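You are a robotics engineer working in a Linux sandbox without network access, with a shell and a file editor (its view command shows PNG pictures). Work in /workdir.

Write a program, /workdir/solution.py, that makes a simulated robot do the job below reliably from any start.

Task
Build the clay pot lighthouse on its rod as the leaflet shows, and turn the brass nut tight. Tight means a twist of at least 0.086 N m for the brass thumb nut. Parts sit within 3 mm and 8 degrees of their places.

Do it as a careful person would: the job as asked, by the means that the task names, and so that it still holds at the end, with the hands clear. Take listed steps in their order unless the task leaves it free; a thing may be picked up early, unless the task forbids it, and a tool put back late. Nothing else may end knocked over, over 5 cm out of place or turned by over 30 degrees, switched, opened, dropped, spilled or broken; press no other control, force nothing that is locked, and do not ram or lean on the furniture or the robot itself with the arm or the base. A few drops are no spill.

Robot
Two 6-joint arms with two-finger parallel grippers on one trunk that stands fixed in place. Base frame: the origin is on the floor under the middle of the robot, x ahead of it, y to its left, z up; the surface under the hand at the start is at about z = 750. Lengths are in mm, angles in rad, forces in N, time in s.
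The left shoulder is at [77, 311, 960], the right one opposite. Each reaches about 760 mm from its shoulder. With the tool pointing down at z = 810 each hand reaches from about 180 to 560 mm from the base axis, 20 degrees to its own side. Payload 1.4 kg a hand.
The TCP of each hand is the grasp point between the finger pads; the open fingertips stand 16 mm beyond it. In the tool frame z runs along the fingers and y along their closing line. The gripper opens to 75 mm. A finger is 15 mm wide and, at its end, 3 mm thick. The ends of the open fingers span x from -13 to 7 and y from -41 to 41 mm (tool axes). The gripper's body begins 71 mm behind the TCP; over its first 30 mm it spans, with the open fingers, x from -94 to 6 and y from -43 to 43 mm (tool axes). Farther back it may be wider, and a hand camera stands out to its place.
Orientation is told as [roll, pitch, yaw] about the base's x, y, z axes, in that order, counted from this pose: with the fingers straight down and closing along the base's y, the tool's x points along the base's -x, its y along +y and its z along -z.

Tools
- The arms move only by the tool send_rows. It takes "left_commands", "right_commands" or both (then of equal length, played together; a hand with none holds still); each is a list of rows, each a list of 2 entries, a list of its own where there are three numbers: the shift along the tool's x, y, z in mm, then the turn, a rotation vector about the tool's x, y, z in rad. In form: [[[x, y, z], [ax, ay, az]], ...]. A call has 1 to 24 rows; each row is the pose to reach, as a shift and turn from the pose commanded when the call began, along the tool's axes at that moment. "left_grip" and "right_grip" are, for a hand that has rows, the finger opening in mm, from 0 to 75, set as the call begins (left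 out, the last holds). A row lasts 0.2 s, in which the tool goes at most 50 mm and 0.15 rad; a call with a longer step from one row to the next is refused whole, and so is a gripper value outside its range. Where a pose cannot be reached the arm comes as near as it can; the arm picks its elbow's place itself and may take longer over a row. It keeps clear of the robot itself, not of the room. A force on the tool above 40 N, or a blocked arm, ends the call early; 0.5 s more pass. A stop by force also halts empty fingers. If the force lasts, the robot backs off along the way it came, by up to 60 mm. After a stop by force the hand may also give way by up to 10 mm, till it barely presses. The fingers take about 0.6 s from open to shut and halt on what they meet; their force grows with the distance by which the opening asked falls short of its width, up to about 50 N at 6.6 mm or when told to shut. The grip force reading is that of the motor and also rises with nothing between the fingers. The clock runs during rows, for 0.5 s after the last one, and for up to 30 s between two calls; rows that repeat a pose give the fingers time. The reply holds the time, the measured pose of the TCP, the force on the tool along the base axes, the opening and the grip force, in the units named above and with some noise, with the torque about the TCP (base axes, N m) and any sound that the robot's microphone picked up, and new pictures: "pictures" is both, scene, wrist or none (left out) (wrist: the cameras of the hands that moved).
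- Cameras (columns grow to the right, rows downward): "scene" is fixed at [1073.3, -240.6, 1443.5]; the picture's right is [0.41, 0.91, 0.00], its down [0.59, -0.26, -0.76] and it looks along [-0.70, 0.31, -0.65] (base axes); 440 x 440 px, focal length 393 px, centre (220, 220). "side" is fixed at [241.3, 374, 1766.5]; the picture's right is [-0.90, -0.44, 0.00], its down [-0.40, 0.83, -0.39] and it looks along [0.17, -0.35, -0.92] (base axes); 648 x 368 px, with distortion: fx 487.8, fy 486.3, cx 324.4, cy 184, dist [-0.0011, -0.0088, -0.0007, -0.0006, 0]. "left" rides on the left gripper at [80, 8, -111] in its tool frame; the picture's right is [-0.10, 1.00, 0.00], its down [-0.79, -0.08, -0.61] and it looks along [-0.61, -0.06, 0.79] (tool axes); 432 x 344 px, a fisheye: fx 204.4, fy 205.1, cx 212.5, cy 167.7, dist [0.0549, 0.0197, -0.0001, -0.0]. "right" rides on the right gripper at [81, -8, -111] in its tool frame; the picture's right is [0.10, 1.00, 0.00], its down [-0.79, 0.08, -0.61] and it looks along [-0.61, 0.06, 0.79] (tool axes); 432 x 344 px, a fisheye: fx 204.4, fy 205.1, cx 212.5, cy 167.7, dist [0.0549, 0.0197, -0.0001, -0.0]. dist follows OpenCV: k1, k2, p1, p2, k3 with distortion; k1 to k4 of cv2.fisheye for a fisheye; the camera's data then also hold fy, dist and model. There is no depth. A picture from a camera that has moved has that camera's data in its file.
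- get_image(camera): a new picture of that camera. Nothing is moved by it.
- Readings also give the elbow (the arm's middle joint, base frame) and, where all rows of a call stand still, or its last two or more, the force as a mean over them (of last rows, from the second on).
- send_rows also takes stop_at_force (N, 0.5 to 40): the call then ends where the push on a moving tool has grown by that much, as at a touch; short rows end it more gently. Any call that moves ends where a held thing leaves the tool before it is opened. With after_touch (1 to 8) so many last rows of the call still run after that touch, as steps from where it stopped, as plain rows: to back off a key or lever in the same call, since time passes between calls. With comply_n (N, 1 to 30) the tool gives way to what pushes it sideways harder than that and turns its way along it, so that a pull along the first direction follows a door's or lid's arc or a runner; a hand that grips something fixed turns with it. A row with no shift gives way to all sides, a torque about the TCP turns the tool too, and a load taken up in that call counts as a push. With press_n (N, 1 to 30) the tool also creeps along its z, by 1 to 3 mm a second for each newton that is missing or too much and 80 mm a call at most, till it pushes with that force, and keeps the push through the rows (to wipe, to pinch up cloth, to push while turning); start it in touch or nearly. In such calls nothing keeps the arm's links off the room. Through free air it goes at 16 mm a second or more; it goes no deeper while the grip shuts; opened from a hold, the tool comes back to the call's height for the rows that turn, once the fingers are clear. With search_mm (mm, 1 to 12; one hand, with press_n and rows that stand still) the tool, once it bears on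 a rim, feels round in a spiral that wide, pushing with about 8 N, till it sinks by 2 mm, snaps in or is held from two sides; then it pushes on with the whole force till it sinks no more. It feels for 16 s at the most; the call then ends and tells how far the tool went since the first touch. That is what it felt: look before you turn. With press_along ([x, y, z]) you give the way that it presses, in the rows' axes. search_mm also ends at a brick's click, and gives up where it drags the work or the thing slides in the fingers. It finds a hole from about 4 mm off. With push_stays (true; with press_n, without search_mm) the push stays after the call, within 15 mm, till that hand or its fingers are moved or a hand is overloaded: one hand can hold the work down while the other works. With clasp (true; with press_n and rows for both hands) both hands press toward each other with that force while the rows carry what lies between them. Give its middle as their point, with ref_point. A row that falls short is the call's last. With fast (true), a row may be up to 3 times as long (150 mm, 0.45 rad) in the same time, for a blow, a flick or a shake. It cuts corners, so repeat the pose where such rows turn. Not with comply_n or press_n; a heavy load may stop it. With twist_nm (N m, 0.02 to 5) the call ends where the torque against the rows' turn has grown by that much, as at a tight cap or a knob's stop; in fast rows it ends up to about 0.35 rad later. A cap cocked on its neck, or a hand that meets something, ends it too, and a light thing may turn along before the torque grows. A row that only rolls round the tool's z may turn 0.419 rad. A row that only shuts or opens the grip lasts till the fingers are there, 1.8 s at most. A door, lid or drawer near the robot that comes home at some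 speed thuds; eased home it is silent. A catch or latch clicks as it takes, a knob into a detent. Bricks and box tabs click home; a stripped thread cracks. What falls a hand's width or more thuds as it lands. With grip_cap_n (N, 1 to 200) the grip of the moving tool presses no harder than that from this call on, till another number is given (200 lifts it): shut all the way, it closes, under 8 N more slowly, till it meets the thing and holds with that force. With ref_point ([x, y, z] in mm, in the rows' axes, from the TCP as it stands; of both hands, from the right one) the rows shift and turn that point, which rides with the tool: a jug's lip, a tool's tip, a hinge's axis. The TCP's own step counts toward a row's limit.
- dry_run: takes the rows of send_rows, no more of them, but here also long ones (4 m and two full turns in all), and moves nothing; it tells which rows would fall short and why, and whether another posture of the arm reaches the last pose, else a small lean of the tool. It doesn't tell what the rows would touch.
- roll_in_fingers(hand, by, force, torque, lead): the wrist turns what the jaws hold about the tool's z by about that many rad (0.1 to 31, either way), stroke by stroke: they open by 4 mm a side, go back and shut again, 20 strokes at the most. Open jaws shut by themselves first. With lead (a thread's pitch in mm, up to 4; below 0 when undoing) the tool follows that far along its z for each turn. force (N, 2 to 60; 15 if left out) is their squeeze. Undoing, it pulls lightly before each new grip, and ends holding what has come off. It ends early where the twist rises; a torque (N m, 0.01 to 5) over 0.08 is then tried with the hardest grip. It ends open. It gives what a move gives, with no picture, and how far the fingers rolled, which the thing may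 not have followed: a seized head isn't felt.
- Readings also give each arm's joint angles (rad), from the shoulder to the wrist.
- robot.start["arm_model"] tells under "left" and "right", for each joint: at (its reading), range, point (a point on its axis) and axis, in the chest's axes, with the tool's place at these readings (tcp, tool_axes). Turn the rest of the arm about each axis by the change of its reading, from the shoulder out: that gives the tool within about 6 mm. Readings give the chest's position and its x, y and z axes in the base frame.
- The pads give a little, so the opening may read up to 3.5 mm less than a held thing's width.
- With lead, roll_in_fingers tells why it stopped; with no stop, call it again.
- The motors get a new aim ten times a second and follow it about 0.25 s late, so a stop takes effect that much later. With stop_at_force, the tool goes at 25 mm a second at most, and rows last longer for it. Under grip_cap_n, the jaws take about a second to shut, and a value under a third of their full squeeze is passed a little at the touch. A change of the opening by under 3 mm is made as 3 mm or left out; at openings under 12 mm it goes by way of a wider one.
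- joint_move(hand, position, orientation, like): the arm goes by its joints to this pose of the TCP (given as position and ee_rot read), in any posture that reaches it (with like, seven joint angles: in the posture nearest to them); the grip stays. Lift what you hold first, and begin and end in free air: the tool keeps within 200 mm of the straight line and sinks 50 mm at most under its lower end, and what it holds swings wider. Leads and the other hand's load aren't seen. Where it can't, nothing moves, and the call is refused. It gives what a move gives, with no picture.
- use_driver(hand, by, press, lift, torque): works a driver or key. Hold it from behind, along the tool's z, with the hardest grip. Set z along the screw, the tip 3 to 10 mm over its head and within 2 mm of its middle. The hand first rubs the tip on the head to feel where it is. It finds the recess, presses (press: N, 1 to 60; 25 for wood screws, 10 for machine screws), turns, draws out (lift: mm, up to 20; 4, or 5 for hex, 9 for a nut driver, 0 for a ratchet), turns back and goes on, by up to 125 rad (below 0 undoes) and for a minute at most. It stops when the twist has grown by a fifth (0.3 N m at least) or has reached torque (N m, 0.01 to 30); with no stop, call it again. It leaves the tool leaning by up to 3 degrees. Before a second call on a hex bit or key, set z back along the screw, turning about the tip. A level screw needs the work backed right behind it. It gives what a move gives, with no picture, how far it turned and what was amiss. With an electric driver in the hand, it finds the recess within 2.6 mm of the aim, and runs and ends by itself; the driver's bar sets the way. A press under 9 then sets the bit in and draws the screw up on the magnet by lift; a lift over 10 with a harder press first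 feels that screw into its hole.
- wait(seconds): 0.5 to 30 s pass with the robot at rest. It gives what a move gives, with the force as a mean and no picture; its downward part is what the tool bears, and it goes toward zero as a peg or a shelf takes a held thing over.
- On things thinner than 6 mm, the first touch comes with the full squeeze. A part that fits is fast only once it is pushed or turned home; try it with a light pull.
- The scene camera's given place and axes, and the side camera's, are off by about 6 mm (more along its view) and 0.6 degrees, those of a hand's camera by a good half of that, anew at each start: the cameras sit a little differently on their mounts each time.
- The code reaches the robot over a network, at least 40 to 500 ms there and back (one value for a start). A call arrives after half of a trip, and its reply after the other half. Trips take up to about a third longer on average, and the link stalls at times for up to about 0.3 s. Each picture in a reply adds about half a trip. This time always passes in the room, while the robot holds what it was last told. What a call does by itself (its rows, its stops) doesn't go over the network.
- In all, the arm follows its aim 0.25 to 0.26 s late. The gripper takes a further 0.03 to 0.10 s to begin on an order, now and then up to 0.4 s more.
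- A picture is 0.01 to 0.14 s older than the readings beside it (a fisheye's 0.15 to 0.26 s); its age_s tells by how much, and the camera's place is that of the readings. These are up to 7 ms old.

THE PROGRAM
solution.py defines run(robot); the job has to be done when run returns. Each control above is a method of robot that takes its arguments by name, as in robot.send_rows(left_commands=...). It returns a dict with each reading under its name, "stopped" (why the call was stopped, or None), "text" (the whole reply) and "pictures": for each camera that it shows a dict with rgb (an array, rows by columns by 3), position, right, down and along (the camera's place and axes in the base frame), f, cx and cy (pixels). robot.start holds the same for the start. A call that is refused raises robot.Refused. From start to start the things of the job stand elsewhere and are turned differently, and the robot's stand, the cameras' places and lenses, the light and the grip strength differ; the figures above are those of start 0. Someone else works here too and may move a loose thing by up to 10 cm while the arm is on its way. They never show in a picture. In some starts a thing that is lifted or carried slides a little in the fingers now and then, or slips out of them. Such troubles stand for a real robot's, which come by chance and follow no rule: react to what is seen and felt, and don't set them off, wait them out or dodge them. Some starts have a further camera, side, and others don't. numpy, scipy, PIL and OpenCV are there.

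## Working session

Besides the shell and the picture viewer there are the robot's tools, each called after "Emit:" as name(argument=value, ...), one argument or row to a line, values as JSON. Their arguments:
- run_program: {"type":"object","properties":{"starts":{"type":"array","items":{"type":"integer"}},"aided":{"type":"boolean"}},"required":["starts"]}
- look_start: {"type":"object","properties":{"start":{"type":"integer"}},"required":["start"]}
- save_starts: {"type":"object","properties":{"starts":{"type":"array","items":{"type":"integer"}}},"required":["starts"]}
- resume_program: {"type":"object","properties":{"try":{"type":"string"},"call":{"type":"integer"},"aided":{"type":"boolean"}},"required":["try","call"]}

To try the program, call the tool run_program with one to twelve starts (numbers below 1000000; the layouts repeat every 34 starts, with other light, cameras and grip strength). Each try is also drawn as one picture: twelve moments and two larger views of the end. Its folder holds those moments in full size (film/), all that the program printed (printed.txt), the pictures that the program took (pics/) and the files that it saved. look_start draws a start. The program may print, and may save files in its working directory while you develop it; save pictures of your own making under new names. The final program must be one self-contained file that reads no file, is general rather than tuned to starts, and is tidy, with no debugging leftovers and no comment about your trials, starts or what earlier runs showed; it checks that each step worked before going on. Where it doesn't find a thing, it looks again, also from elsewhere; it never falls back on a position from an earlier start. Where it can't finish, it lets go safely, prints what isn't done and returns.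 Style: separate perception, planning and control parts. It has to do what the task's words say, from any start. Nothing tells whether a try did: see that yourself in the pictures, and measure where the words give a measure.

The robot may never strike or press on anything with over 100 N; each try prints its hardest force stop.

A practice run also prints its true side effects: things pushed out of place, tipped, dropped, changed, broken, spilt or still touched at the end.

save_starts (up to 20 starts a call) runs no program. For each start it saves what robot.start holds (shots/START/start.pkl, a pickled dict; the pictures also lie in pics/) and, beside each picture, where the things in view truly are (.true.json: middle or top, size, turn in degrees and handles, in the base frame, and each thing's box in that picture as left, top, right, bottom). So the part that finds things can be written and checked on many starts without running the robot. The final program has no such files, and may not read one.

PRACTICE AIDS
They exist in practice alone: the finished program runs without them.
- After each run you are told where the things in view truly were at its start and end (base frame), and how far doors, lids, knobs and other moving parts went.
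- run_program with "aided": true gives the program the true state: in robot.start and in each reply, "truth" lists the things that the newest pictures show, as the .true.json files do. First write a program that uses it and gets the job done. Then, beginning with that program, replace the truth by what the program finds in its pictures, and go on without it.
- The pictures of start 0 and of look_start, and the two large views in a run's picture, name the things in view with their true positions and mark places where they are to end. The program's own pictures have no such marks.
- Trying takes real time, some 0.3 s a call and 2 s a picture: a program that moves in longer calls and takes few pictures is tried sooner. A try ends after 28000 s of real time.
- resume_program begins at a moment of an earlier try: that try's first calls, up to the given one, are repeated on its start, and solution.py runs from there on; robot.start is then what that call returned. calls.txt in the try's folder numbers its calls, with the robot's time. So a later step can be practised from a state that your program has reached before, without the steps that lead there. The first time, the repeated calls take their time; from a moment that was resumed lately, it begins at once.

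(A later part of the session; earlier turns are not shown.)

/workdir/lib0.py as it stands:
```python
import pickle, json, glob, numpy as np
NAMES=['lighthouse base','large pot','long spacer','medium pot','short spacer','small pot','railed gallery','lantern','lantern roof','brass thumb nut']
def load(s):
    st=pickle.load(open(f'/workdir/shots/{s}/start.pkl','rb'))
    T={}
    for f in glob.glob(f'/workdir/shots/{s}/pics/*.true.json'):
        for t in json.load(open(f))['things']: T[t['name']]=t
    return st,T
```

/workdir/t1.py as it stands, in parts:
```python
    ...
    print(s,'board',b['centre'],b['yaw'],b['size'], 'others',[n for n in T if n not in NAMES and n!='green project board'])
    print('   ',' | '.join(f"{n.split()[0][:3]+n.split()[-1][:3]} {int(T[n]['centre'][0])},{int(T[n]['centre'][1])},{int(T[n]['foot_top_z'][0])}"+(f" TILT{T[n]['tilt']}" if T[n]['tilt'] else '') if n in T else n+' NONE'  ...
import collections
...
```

View /workdir/v.png

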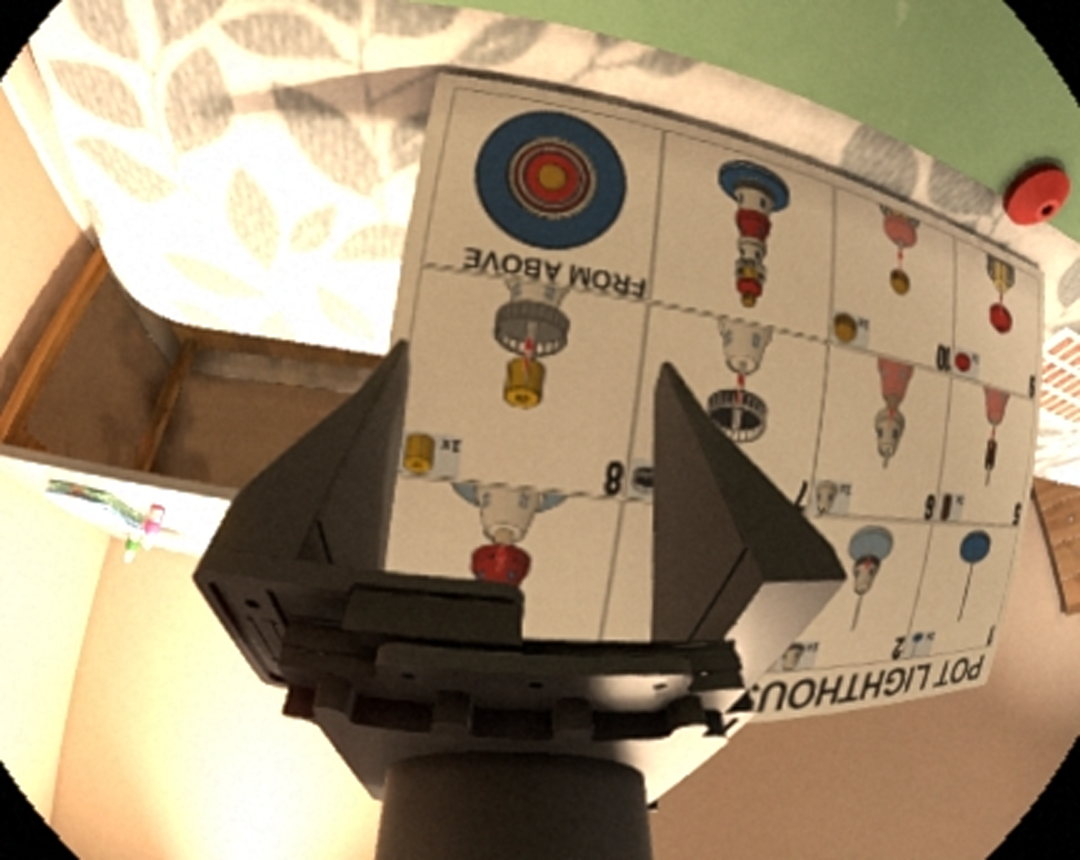

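```bash
mkdir -p /workdir/dev; cd /workdir/dev; cat > kin.py <<'E'
import numpy as np, pickle, cv2
from scipy.spatial.transform import Rotation as Ro
R0=np.diag([-1.,1,-1])
def Rx(a): c,s=np.cos(a),np.sin(a); return np.array([[1,0,0],[0,c,-s],[0,s,c]])
def Ry(a): c,s=np.cos(a),np.sin(a); return np.array([[c,0,s],[0,1,0],[-s,0,c]])
def Rz(a): c,s=np.cos(a),np.sin(a); return np.array([[c,-s,0],[s,c,0],[0,0,1]])
def rot_of(e): return Rz(e[2])@Ry(e[1])@Rx(e[0])@R0
def euler_of(R): return Ro.from_matrix(R@R0).as_euler('xyz')
def rv(R): return Ro.from_matrix(R).as_rotvec()
def ex(v): return Ro.from_rotvec(v).as_matrix()
def att(yaw,tilt): return Rz(yaw)@Ry(-tilt)@R0
RREF=np.array([[0,0,1.],[0,1,0],[-1,0,0]])
LO=np.array([-2.58309,-1.53589,0.03491,-1.53589,0.03491,-2.05949]);HI=np.array([3.01942,2.05949,3.05433,1.53589,3.10669,2.05949])
SG={'left':1,'right':-1}
def fk(h,q,full=False):
    s=SG[h]; A=Rz(-s*q[0]); b=np.array([60,300*s,960.])
    S=b+A@[20,0,0]; R=A@Ry(q[1]); E=S+R@[0,0,264.]
    R=R@Ry(q[2]-np.pi/2); P=E+R@[245.,0,60]
    R=R@Ry(q[3]); W=P+R@[74.,0,0]; R4=R
    R=R@Rz(s*(q[4]-np.pi/2))@Rx(-s*q[5]); T=W+R@[166.3,0,-44]
    return (T,R@RREF,S,E,P,W,R4) if full else (T,R@RREF)
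def ik(h,p,R):
    s=SG[h]; W=np.asarray(p)-R@[44,0,166.3]; d=W-[60,300*s,960.]
    az=np.arctan2(d[1],d[0]); M=Rz(-az)@R@RREF.T
    yaw=np.arcsin(np.clip(M[1,0],-1,1)); pit=np.arctan2(-M[2,0],M[0,0]); roll=np.arctan2(-M[1,2],M[1,1])
    r=np.hypot(d[0],d[1])-20-74*np.cos(pit); z=d[2]+74*np.sin(pit)
    L1,L2=264.,np.hypot(245,60); D=np.hypot(r,z)
    c=(D*D-L1*L1-L2*L2)/(2*L1*L2)
    if abs(c)>1: return None
    g=np.arccos(c); q2=np.arctan2(r,z)-np.arctan2(L2*np.sin(g),L1+L2*np.cos(g)); q3=g+np.arctan2(60,245)
    return np.array([-s*az,q2,q3,pit-q2-q3+np.pi/2,np.pi/2+s*yaw,-s*roll])
def ok(q,m=0.05): return q is not None and np.all(q>LO+m) and np.all(q<HI-m) and q[2]>0.24+3*m
def q_of(r,h): q=r[h+'_joint angles']; return np.array(q[:2]+q[3:])
def pose_of(r,h): return np.array(r[h+'_position'],float),rot_of(r[h+'_ee_rot'])
class Bot:
    def __init__(s,robot):
        s.r=robot; s.last=robot.start; s.cmd={h:pose_of(robot.start,h) for h in SG}; s.log=[('start',{},robot.start,dict(s.cmd))]
    def call(s,name,**k):
        r=getattr(s.r,name)(**k)
        if 'left_position' in r: s.last=r
        s.log.append((name,k,r,dict(s.cmd))); return r
    def pose(s,h): return pose_of(s.last,h)
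    def rows(s,h,poses,**k):
        for i in range(0,len(poses),24):
            p0,R0_=s.cmd[h]; ch=poses[i:i+24]
            rows=[[(R0_.T@(p-p0)).tolist(),rv(R0_.T@R).tolist()] for p,R in ch]
            s.cmd[h]=ch[-1]
            r=s.call('send_rows',**{h+'_commands':rows},**k)
            if r['stopped'] or 'out of reach' in r['text']:
                print('!!',h,r['stopped'],[l for l in r['text'].split('\n') if 'reach' in l]); s.cmd[h]=s.pose(h); break
        return r
    def line(s,h,p,R=None,step=30,turn=0.12,hold=0,**k):
        p0,Ra=s.cmd[h]; R=Ra if R is None else R; w=rv(Ra.T@R); p=np.asarray(p,float)
        n=int(max(1,np.ceil(np.linalg.norm(p-p0)/step),np.ceil(np.linalg.norm(w)/turn)))
        return s.rows(h,[(p0+(p-p0)*i/n,Ra@ex(w*i/n)) for i in range(1,n+1)]+[(p,R)]*hold,**k)
    def joint(s,h,p,R,hold=0,**k):
        qa=ik(h,*s.cmd[h]); qb=ik(h,p,R); assert qb is not None,(h,p)
        if qa is None: qa=q_of(s.last,h)
        for n in range(1,200):
            P=[fk(h,qa+(qb-qa)*i/n) for i in range(n+1)]
            if all(np.linalg.norm(a[0]-b[0])<40 and np.linalg.norm(rv(a[1].T@b[1]))<0.13 for a,b in zip(P,P[1:])): break
        return s.rows(h,P[1:]+[P[-1]]*hold,**k)
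    def grip(s,h,w,n=1,**k): return s.rows(h,[s.cmd[h]]*n,**{h+'_grip':w},**k)
    def img(s,c): return s.call('get_image',camera=c)['pictures'][c]
    def save(s,f='log.pkl'): pickle.dump(s.log,open(f,'wb'))
    def rep(s,h,tag=''):
        p,R=s.pose(h); pc,Rc=s.cmd[h]
        print(tag,h,'t',s.last['time'],'cmd',np.round(pc,1),'err',np.round(p-pc,1),'rerr',np.round(np.degrees(rv(R@Rc.T)),1),'F',s.last[h+'_force'],'M',s.last[h+'_moment'],'w',s.last[h+'_gripper_width'],s.last[h+'_finger_force'])
E
cat > t3.py <<'E'
import sys; sys.path.insert(0,'/workdir')
from lib0 import *; from kin import *
st,T=load(5)
for h in SG:
    q=q_of(st,h); p,R=pose_of(st,h); print(fk(h,q)[0],p,rv(fk(h,q)[1]@R.T),ik(h,p,R)-q)
    q=np.array([.3,.5,1.2,.7,1.1,.9]); print(ik(h,*fk(h,q))-q)
# reach as a function of tilt and height
for z in (765,790,830,900,980,1040):
    out=[]
    for th in (-45,-30,-20,-10,0,15,30,45,60,75,90):
        good=[r for r in range(150,800,10) if any(ok(ik('left',[60+r,300,z],att(y,np.radians(th)))) for y in np.radians(np.arange(-180,180,10)))]
        out.append(f"{th}:{good[0] if good else '-'}-{good[-1] if good else '-'}")
    print(z,' '.join(out))
E
python3 t3.py
```

```text
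[280.28294162 431.9496184  979.0683103 ] [280.9 432.  978.9] [6.42922463e-04 6.85180911e-04 6.10933875e-05] [ 0.00027375  0.00189022 -0.0015316  -0.00069033 -0.00087784  0.0002116 ]
[-5.55111512e-17 -1.11022302e-16  1.77635684e-15 -1.66533454e-15
  0.00000000e+00  0.00000000e+00]
[ 295.13831487 -155.19668067  981.40109702] [ 294.8 -155.   981.3] [ 7.79362097e-05 -1.44005607e-03 -1.99600978e-03] [ 9.85979779e-04  5.65023701e-04 -4.65164212e-06  7.60167010e-04
 -5.90170705e-04 -1.01067384e-03]
[-5.55111512e-17 -1.11022302e-16  1.77635684e-15 -1.66533454e-15
  0.00000000e+00  0.00000000e+00]
765 -45:150-610 -30:150-590 -20:150-580 -10:150-570 0:150-540 15:150-550 30:150-610 45:150-670 60:150-710 75:180-740 90:490-750
790 -45:150-610 -30:150-590 -20:150-580 -10:150-560 0:150-540 15:150-540 30:150-610 45:150-670 60:150-720 75:180-750 90:480-750
830 -45:150-610 -30:150-590 -20:150-570 -10:150-560 0:150-530 15:150-540 30:150-600 45:150-660 60:150-720 75:180-750 90:450-760
900 -45:150-600 -30:150-580 -20:150-560 -10:150-540 0:150-500 15:150-520 30:150-580 45:150-650 60:150-710 75:150-750 90:400-770
980 -45:150-580 -30:150-540 -20:150-510 -10:150-480 0:150-430 15:150-470 30:150-550 45:150-620 60:150-680 75:160-740 90:260-770
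1040 -45:170-550 -30:180-490 -20:200-440 -10:240-360 0:--- 15:150-410 30:150-510 45:150-590 60:150-660 75:160-720 90:190-750
```

```bash
cd /workdir; cat > solution.py <<'E'
import sys; sys.path.insert(0,'/workdir/dev')
from kin import *
D=np.radians
def run(robot):
    b=Bot(robot)
    # leaflet
    b.joint('left',[330,330,1080],att(0,D(30)))
    for p,y,t in [([600,130,960],30,50),([620,20,960],25,50),([630,-70,960],20,50),([580,-70,860],20,45),([580,40,870],25,45),([570,150,880],30,50)]:
        b.joint('right',p,att(D(y),D(t))); b.rep('right'); b.img('right')
    b.joint('right',[400,-150,1050],att(D(30),D(50)))
    # look at the left gripper
    for lp,ly,lt in [([420,120,1080],0,45),([420,100,1080],-45,45),([420,120,1100],0,80)]:
        b.joint('left',lp,att(D(ly),D(lt))); b.rep('left')
        b.joint('right',[350,-60,1080],att(D(80),D(70))); b.rep('right'); b.img('right')
        b.grip('left',20,2); b.img('right'); b.grip('left',75,2)
    b.img('side'); b.img('scene')
    b.save()
E
cd dev; python3 -c "
from kin import *
D=np.radians
for p,y,t in [([600,130,960],30,50),([620,20,960],25,50),([630,-70,960],20,50),([580,-70,860],20,45),([580,40,870],25,45),([570,150,880],30,50),([350,-60,1080],80,70),([400,-150,1050],30,50)]: q=ik('right',p,att(D(y),D(t))); print(q,ok(q))
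for p,y,t in [([330,330,1080],0,30),([420,120,1080],0,45),([420,100,1080],-45,45),([420,120,1100],0,80)]: q=ik('left',p,att(D(y),D(t))); print(q,ok(q))
"
```

```text
None False
[0.5341545  0.99490303 0.63859085 0.63779484 1.64568299 0.06299676] True
[0.39015042 0.78558616 1.01923505 0.46452254 1.60226528 0.02641738] True
[0.42850892 0.73236046 1.46560047 0.15981302 1.62694149 0.05623386] True
[0.60203565 0.95229944 1.02466913 0.38612174 1.68769689 0.11770762] True
None False
[ 0.36328591 -0.18493605  1.98961193  0.38386736  0.63168376 -0.52063738] True
[ 0.37635356 -0.20819798  1.93910758  0.54338072  1.45816914 -0.09505013] True
[-0.13257767 -0.24426317  1.67300103  1.19306427  1.5046533  -0.11498366] True
[0.58203799 0.05866997 1.50415536 0.88284356 1.97003396 0.43553428] True
[ 0.43494054  0.051638    1.52325421  0.81263681  1.32557678 -0.25294461] True
[ 0.72330294 -0.27253827  2.18319026 -0.10883461  2.28076371  0.15213427] True
```

```bash
cd /workdir; sed -i 's/(\[600,130,960\],30,50)/([590,110,950],30,60)/; s/(\[570,150,880\],30,50)/([570,120,880],30,55)/' solution.py
```

```text
(no output)
```

Emit:
run_program(
  starts=[29],
  aided=true,
)

```text
start 29: the program ran to its end; ended at 41 s after 34 calls; force stops 0; side effects: none; picture: runs/004_start29/film.png
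truly, at the start (base frame, mm): lighthouse base middle [327.0, 207.0, 866.0], turned -177.0 degrees; large pot middle [481.0, 347.0, 789.0], turned -105.0 degrees; long spacer middle [209.0, -9.0, 779.0], turned -113.0 degrees; medium pot middle [491.0, -248.0, 784.0], turned 89.0 degrees; short spacer middle [248.0, -54.0, 775.0], turned -83.0 degrees; small pot middle [394.0, 431.0, 779.0], turned -93.0 degrees; railed gallery middle [262.0, -138.0, 767.0], turned -101.0 degrees; lantern middle [280.0, 100.0, 772.0], turned -77.0 degrees; lantern roof middle [522.0, 176.0, 768.0], turned -98.0 degrees; brass thumb nut middle [284.0, 18.0, 768.0], turned -78.0 degrees; green project board middle [365.0, 90.0, 754.0], turned -90.0 degrees; statice sprig middle [491.0, 549.0, 793.0], turned 180.0 degrees; seed head middle [506.0, 546.0, 794.0], turned 180.0 degrees; small cotton boll middle [487.0, 559.0, 788.0], turned 180.0 degrees; straw flower middle [520.0, 554.0, 799.0], turned 180.0 degrees; bunny tail middle [504.0, 573.0, 799.0], turned 180.0 degrees
truly, at the end (base frame, mm): lighthouse base middle [327.0, 207.0, 866.0], turned -177.0 degrees; large pot middle [481.0, 347.0, 789.0], turned -105.0 degrees; long spacer middle [209.0, -9.0, 779.0], turned -113.0 degrees; medium pot middle [491.0, -248.0, 784.0], turned 89.0 degrees; short spacer middle [248.0, -54.0, 775.0], turned -83.0 degrees; small pot middle [394.0, 431.0, 779.0], turned -93.0 degrees; railed gallery middle [262.0, -138.0, 767.0], turned -101.0 degrees; lantern middle [280.0, 100.0, 772.0], turned -77.0 degrees; lantern roof middle [522.0, 176.0, 768.0], turned -98.0 degrees; brass thumb nut middle [284.0, 18.0, 768.0], turned -78.0 degrees; green project board middle [365.0, 90.0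, 754.0], turned -90.0 degrees; pot lighthouse leaflet middle [665.0, 50.0, 883.0], turned -90.0 degrees
 right t 4.9 cmd [590. 110. 950.] err [-2.2  1.1  3.8] rerr [ 0.4 -0.   0.1] F [1.6, 0.5, 0.8] M [-0.04, 0.04, -0.03] w 75.1 0.1
 right t 6.7 cmd [620.  20. 960.] err [-0.7  0.5  2.8] rerr [ 0.3 -0.3 -0.1] F [1.6, 1.2, 0.1] M [0.01, -0.04, 0.01] w 75.1 0.1
 right t 8.4 cmd [630. -70. 960.] err [ 0.1 -0.6 -2.9] rerr [-0.2  0.  -0.2] F [3.5, 1.8, 0.6] M [0.01, 0.03, -0.05] w 75.1 0.1
 right t 10.1 cmd [580. -70. 860.] err [ 0.4 -1.2 -3.5] rerr [-0.1  0.4  0.2] F [1.4, 1.9, -0.2] M [-0.04, 0.04, 0.01] w 75.1 0.1
 right t 11.9 cmd [580.  40. 870.] err [-1.4  1.2  2.3] rerr [0.1 0.1 0.3] F [-0.8, 0.9, -0.7] M [0.03, -0.03, 0.04] w 75.1 0.1
 right t 13.6 cmd [570. 120. 880.] err [-0.4 -0.9  3. ] rerr [ 0.1 -0.1  0.1] F [-1.7, -1.7, -0.1] M [-0.01, -0.01, -0.03] w 75.1 0.1
 left t 19.2 cmd [ 420.  120. 1080.] err [-0.9  0.8 -1. ] rerr [ 0.   0.3 -0.3] F [0.6, -0.7, 0.8] M [0.02, 0.02, -0.01] w 75.1 0.2
 right t 21.6 cmd [ 350.  -60. 1080.] err [-0.9 -0.2  2.6] rerr [0.  0.1 0.1] F [-0.8, 0.7, 0.0] M [-0.04, 0.07, -0.02] w 75.1 0.1
 left t 27.5 cmd [ 420.  100. 1080.] err [-0.5  0.  -1.4] rerr [0.2 0.3 0.2] F [-0.1, 0.3, -0.9] M [0.03, -0.03, -0.02] w 75.1 0.1
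 right t 28.5 cmd [ 350.  -60. 1080.] err [-1.  -0.   2.3] rerr [0.  0.1 0.1] F [-0.2, 0.1, 0.0] M [0.0, -0.02, 0.03] w 75.1 0.2
 left t 34.9 cmd [ 420.  120. 1100.] err [ 0.8  0.3 -0.8] rerr [ 0.3  0.4 -0.2] F [1.1, -0.1, 0.5] M [0.0, 0.04, -0.02] w 75.1 0.1
 right t 35.9 cmd [ 350.  -60. 1080.] err [-1.  -0.   1.9] rerr [-0.   0.1  0.1] F [-0.3, 0.6, 0.2] M [-0.01, 0.03, 0.02] w 75.1 0.0
```

```bash
cd /workdir/dev; cat > v1.py <<'E'
from kin import *
L=pickle.load(open('../runs/004_start29/log.pkl','rb'))
ims=[r['pictures']['right']['rgb'] for n,k,r,c in L if n=='get_image' and k['camera']=='right']
f=lambda im:cv2.resize(im[::-1,::-1,::-1],None,fx=2,fy=2,interpolation=cv2.INTER_CUBIC)
cv2.imwrite('../v.png',np.vstack([np.hstack([f(ims[0]),f(ims[1])]),np.hstack([f(ims[4]),f(ims[5])])]))
g=lambda im:(255*(f(im)/255.)**0.6).astype(np.uint8)
cv2.imwrite('../v2.png',np.vstack([np.hstack([g(ims[6]),g(ims[7])]),np.hstack([g(ims[8]),g(ims[10])])]))
E
python3 v1.py
```

```text
(no output)
```

View /workdir/v.png

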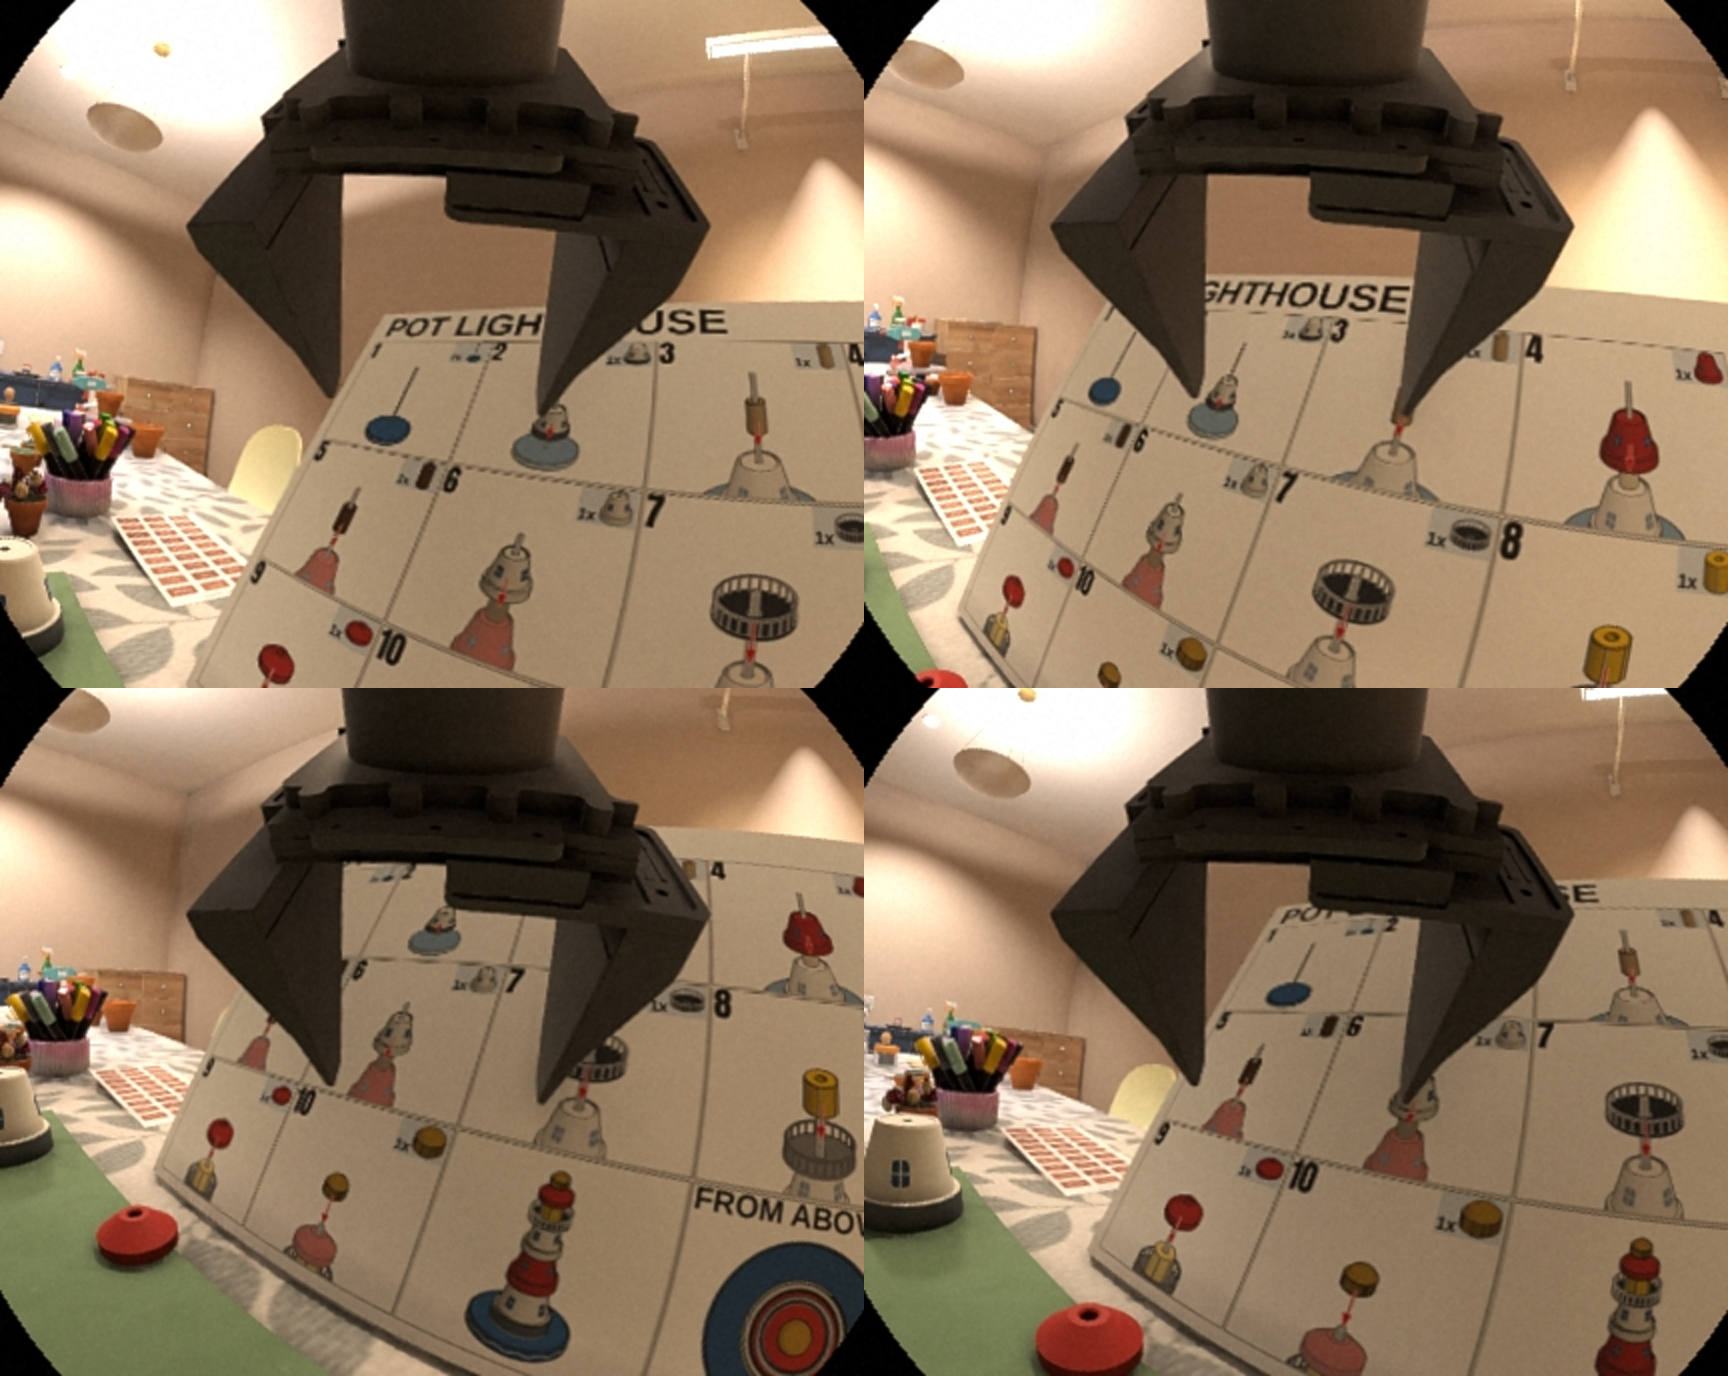

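View /workdir/v2.png

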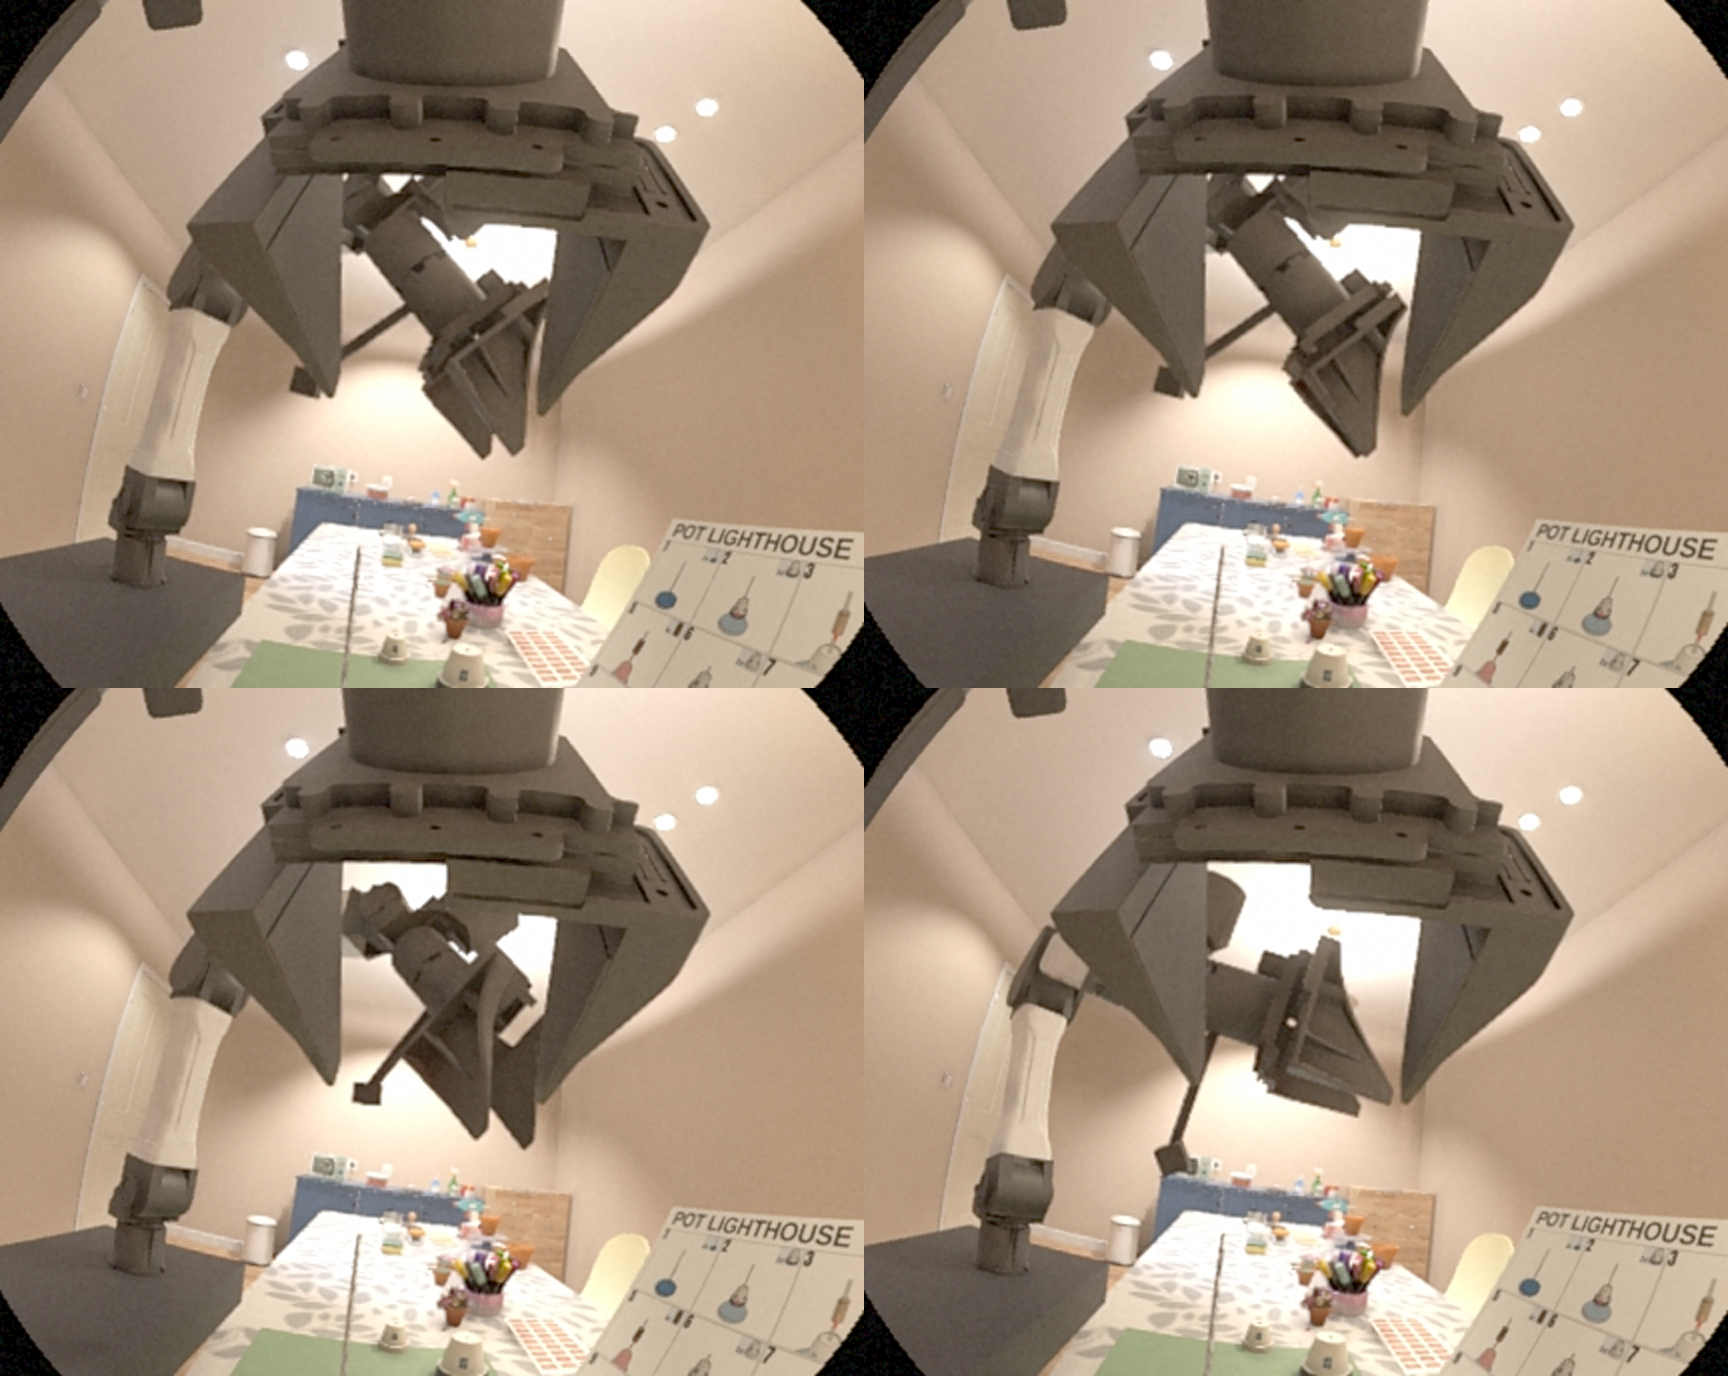

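```bash
cd /workdir; cat > solution.py <<'E'
import sys; sys.path.insert(0,'/workdir/dev')
from kin import *
D=np.radians
NAMES=['lighthouse base','large pot','long spacer','medium pot','short spacer','small pot','railed gallery','lantern','lantern roof','brass thumb nut']
def run(robot):
    b=Bot(robot)
    T={t['name']:t for t in robot.start['truth']}
    rod=np.array(T['lighthouse base']['centre'])
    b.joint('left',[300,380,1050],att(0,D(20))); b.joint('right',[300,-380,1050],att(0,D(20)))
    for n in NAMES[1:]:
        c=np.array(T[n]['centre']); h='left' if c[1]>rod[1] else 'right'
        az=np.arctan2(c[1]-300*SG[h],c[0]-60); d=np.array([np.cos(az),np.sin(az),0]); top=T[n]['foot_top_z'][1]
        for k,(t,fw,up) in enumerate([(40,10,45),(0,20,35)]):
            p=np.array([c[0],c[1],top+up])+fw*d; R=att(az,D(t))
            if not ok(ik(h,p,R)): print('skip',n,t); continue
            if k==0: b.joint(h,p+[0,0,100],R)
            b.line(h,p,R,hold=1); b.rep(h,n); b.img(h)
        b.line(h,b.cmd[h][0]+[0,0,100],att(az,D(30)))
    b.save()
E
```

```text
(no output)
```

Emit:
run_program(
  starts=[10],
  aided=true,
)

```text
start 10: the program ran to its end; ended at 65 s after 52 calls; force stops 0; side effects: none; picture: runs/005_start10/film.png
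truly, at the start (base frame, mm): lighthouse base middle [493.0, -25.0, 866.0], turned -172.0 degrees; large pot middle [517.0, 330.0, 789.0], turned 49.0 degrees; long spacer middle [453.0, -160.0, 779.0], turned 93.0 degrees; medium pot middle [528.0, -318.0, 784.0], turned 60.0 degrees; short spacer middle [392.0, -86.0, 775.0], turned 116.0 degrees; small pot middle [350.0, 302.0, 779.0], turned -148.0 degrees; railed gallery middle [437.0, -327.0, 767.0], turned 16.0 degrees; lantern middle [438.0, 307.0, 772.0], turned 4.0 degrees; lantern roof middle [304.0, 69.0, 768.0], turned -68.0 degrees; brass thumb nut middle [371.0, -304.0, 768.0], turned -25.0 degrees; statice sprig middle [591.0, 449.0, 793.0], turned 180.0 degrees; bunny tail middle [604.0, 473.0, 799.0], turned 180.0 degrees; green project board middle [451.0, 24.0, 754.0], turned -87.0 degrees; cotton boll middle [598.0, 487.0, 791.0], turned 180.0 degrees; straw flower middle [620.0, 454.0, 799.0], turned 180.0 degrees; dried flower pot middle [612.0, 462.0, 770.0], turned 180.0 degrees
truly, at the end (base frame, mm): lighthouse base middle [493.0, -25.0, 866.0], turned -172.0 degrees; large pot middle [517.0, 330.0, 789.0], turned 49.0 degrees; long spacer middle [453.0, -160.0, 779.0], turned 93.0 degrees; medium pot middle [528.0, -318.0, 784.0], turned 60.0 degrees; short spacer middle [392.0, -86.0, 775.0], turned 116.0 degrees; small pot middle [350.0, 302.0, 779.0], turned -148.0 degrees; railed gallery middle [437.0, -327.0, 767.0], turned 16.0 degrees; lantern middle [438.0, 307.0, 772.0], turned 4.0 degrees; lantern roof middle [304.0, 69.0, 768.0], turned -68.0 degrees; brass thumb nut middle [371.0, -304.0, 768.0], turned -25.0 degrees; green project board middle [451.0, 24.0, 754.0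], turned -87.0 degrees; pot lighthouse leaflet middle [758.0, -66.0, 883.0], turned -89.0 degrees
large pot left t 6.4 cmd [527.  330.7 864. ] err [2.2 0.4 1.8] rerr [-0.1 -0.2 -0.1] F [1.5, 0.4, -0.5] M [-0.03, 0.04, 0.0] w 75.0 0.0
skip large pot 0
long spacer right t 12.0 cmd [ 462.4 -156.6  845. ] err [1.  0.4 2. ] rerr [ 0.1 -0.1  0.2] F [-0.2, 0.3, 0.4] M [0.01, -0.01, 0.0] w 75.0 0.1
long spacer right t 14.2 cmd [ 471.8 -153.3  835. ] err [0.2 0.6 1.9] rerr [-0.1 -0.3  0.1] F [-1.4, -1.0, -0.2] M [0.01, -0.03, 0.0] w 75.0 0.0
medium pot right t 19.2 cmd [ 538.  -318.4  854. ] err [0.2 0.6 2.5] rerr [-0.1 -0.2 -0. ] F [0.6, 0.7, 0.5] M [0.03, 0.01, -0.02] w 75.0 0.1
skip medium pot 0
short spacer right t 24.5 cmd [400.4 -80.6 835. ] err [ 0.1 -0.7  1.4] rerr [-0.  -0.1  0.1] F [-0.2, 0.0, -0.3] M [0.02, 0.0, -0.01] w 75.0 0.0
short spacer right t 26.7 cmd [408.8 -75.2 825. ] err [-1.  -0.5  2.7] rerr [-0.2  0.   0.3] F [-1.1, -1.6, -0.5] M [-0.03, 0.0, 0.01] w 75.0 0.0
small pot left t 31.8 cmd [360.  302.1 844. ] err [0.4 0.4 1.1] rerr [ 0.  -0.2  0.2] F [-0.8, -0.2, 0.5] M [0.0, 0.01, -0.03] w 75.0 0.0
small pot left t 34.0 cmd [370.  302.1 834. ] err [ 1.  -0.1  1.4] rerr [-0.1 -0.6  0. ] F [-0.8, -0.3, -0.2] M [-0.02, -0.03, 0.01] w 75.0 0.1
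railed gallery right t 39.4 cmd [ 447.  -327.7  820. ] err [-0.2  0.8 -0.7] rerr [0. 0. 0.] F [1.4, 0.2, 1.6] M [-0.02, 0.03, 0.0] w 75.0 0.0
railed gallery right t 41.6 cmd [ 456.9 -328.4  810. ] err [-0.7  0.4  1.3] rerr [-0.2  0.   0.1] F [-2.7, -0.4, -1.5] M [0.0, -0.02, 0.01] w 75.0 0.1
lantern left t 46.0 cmd [448.  307.2 830. ] err [1.2 0.2 3.3] rerr [ 0.1 -0.1 -0.1] F [-0.2, 1.0, 0.5] M [0.0, 0.02, 0.0] w 75.0 0.0
lantern left t 48.2 cmd [458.  307.4 820. ] err [-0.8 -0.1  1.4] rerr [ 0.  -0.5  0. ] F [-0.7, -0.2, -0.1] M [-0.02, 0.01, 0.02] w 75.0 0.2
lantern roof left t 53.8 cmd [311.3  62.1 822. ] err [ 1.7 -0.1  1.7] rerr [-0.1 -0.3  0.1] F [-0.5, -0.5, 0.3] M [0.0, 0.05, -0.02] w 75.0 0.0
lantern roof left t 56.0 cmd [318.5  55.3 812. ] err [0.8 0.4 0.6] rerr [-0.7  0.1  0.2] F [-0.6, 0.1, -0.3] M [-0.03, 0.02, -0.04] w 75.0 0.0
brass thumb nut right t 60.6 cmd [ 381.  -304.1  822. ] err [ 0.1 -0.2  2.2] rerr [ 0.1 -0.2  0. ] F [-0.2, -0.3, 0.5] M [-0.01, 0.0, 0.0] w 75.0 0.0
brass thumb nut right t 62.9 cmd [ 391.  -304.3  812. ] err [-0.3  0.2  0.7] rerr [-0.2 -0.1  0. ] F [-2.2, -0.3, 0.7] M [-0.01, 0.03, 0.0] w 75.0 0.1
```

```bash
cd /workdir/dev; cat >> kin.py <<'E'
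def project(c,P):
    X=(np.asarray(P,float)-c['position'])@np.array([c['right'],c['down'],c['along']]).T
    return proj_cam(c,X)
def proj_cam(c,X):
    r=np.hypot(X[...,0],X[...,1])+1e-12; k=c.get('dist'); fy=c.get('fy',c['f'])
    if c.get('model')=='fisheye':
        t=np.arctan2(r,X[...,2]); s=t*(1+t*t*(k[0]+t*t*(k[1]+t*t*(k[2]+t*t*k[3]))))/r; x,y=X[...,0]*s,X[...,1]*s
    else:
        x,y=X[...,0]/X[...,2],X[...,1]/X[...,2]
        if k is not None:
            r2=x*x+y*y; g=1+r2*(k[0]+r2*(k[1]+r2*k[4])); x,y=x*g+2*k[2]*x*y+k[3]*(r2+2*x*x),y*g+k[2]*(r2+2*y*y)+2*k[3]*x*y
    return np.stack([c['f']*x+c['cx'],fy*y+c['cy']],-1)
E
cat > v1.py <<'E'
from kin import *
L=pickle.load(open('../runs/005_start10/log.pkl','rb'))
G=[(r['pictures'][k['camera']],{t['name']:t for t in r['truth']}) for n,k,r,c in L if n=='get_image']
N=['large pot']+['long spacer']*2+['medium pot']+sum([[n]*2 for n in['short spacer','small pot','railed gallery','lantern','lantern roof','brass thumb nut']],[])
out=[]
for (c,T),n in zip(G,N):
    uv=project(c,T[n]['centre']); s=int(max(T[n]['size'])*0.75+12)
    im=cv2.getRectSubPix(c['rgb'],(2*s+1,2*s+1),tuple(uv))
    im=cv2.resize(im[::-1,::-1,::-1],(380,380),interpolation=cv2.INTER_CUBIC); cv2.drawMarker(im,(190,190),(255,0,255),0,8); out.append(im)
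cv2.imwrite('../v.png',np.vstack([np.hstack(out[i*4:i*4+4]) for i in range(4)]))
E
python3 v1.py
```

```text
(no output)
```

View /workdir/v.png

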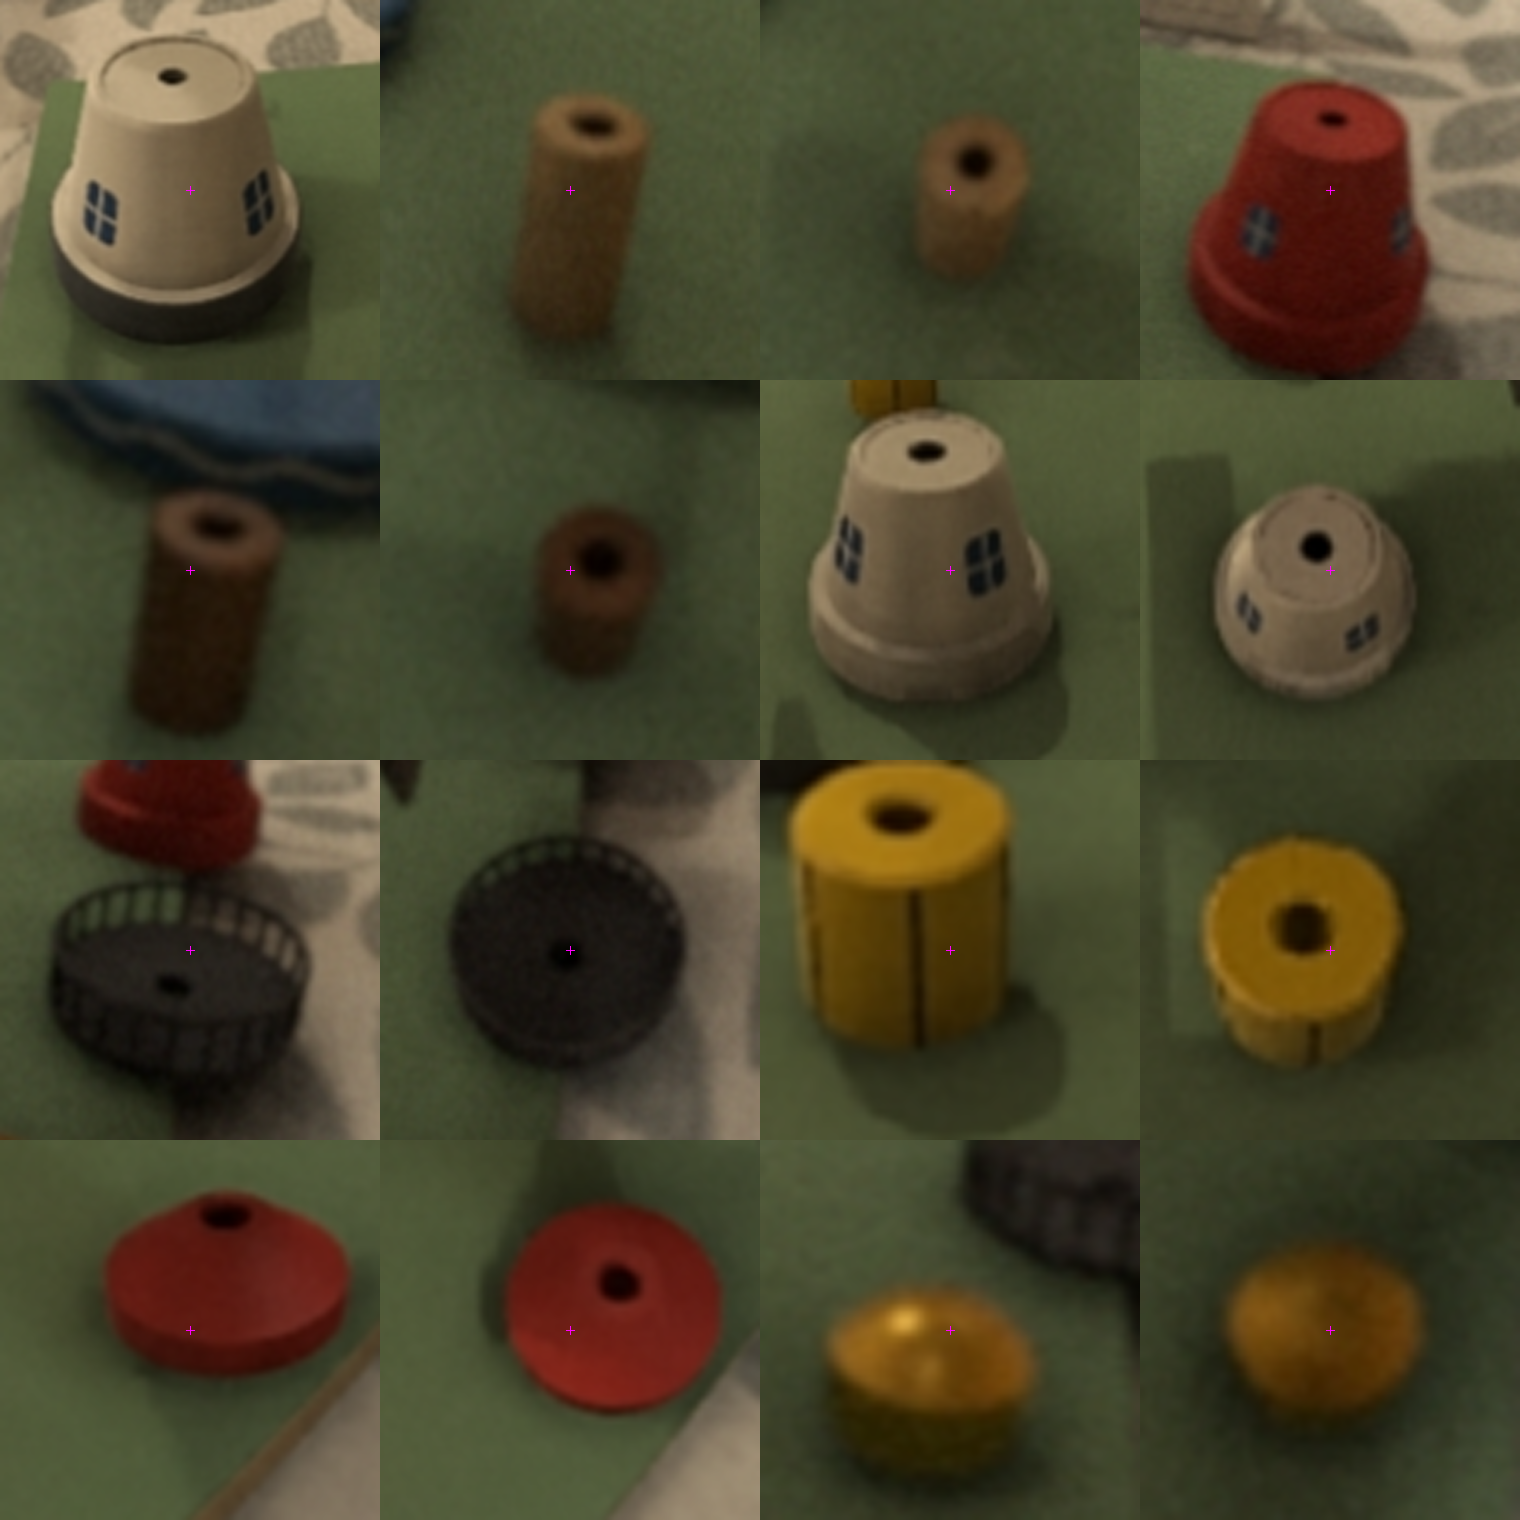

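```bash
cd /workdir; cat > solution.py <<'E'
import sys; sys.path.insert(0,'/workdir/dev')
from kin import *
D=np.radians
def run(robot):
    b=Bot(robot); rng=np.random.default_rng(1)
    T={t['name']:t for t in robot.start['truth']}
    rod=np.array(T['lighthouse base']['centre'])
    b.joint('left',[250,420,1080],att(0,D(20))); b.joint('right',[250,-420,1080],att(0,D(20)))
    for h in SG:
        k=0
        while k<22:
            p=np.array([rng.uniform(280,520),SG[h]*rng.uniform(130,340),rng.uniform(870,1050)])
            az=np.arctan2(rod[1]-p[1],rod[0]-p[0])*rng.uniform(0.0,1.1)+rng.uniform(-.3,.3); R=att(az,D(rng.uniform(-15,35)))
            if p[2]>950 and R[2,0]<-0.4: continue
            q=ik(h,p,R)
            if not ok(q,0.1): continue
            if np.linalg.norm((p-44*R[:,0]-80*R[:,2]-rod)[:2])<150 or np.linalg.norm((p-rod)[:2])<130: continue
            b.joint(h,p,R,hold=1); b.img(h); k+=1
        p=np.array([400,SG[h]*170,930]); R=att(-SG[h]*0.7,D(20)); b.joint(h,p,R); q0=ik(h,p,R)
        if h=='left':
          for j in range(6):
            for d in [-0.04,0,0.04,0.035,0.03,0.02,0.01,0]:
                q=q0.copy(); q[j]+=d; b.rows(h,[fk(h,q)]*2)
                print(j,d,np.round(1000*(ik(h,*b.pose(h))-q),1),b.last[h+'_force'],b.last[h+'_moment'])
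                if d in (0,0.04,0.02): b.img(h)
        b.joint(h,[250,420*SG[h],1080],att(0,D(20)))
    b.save()
E
```

```text
(no output)
```

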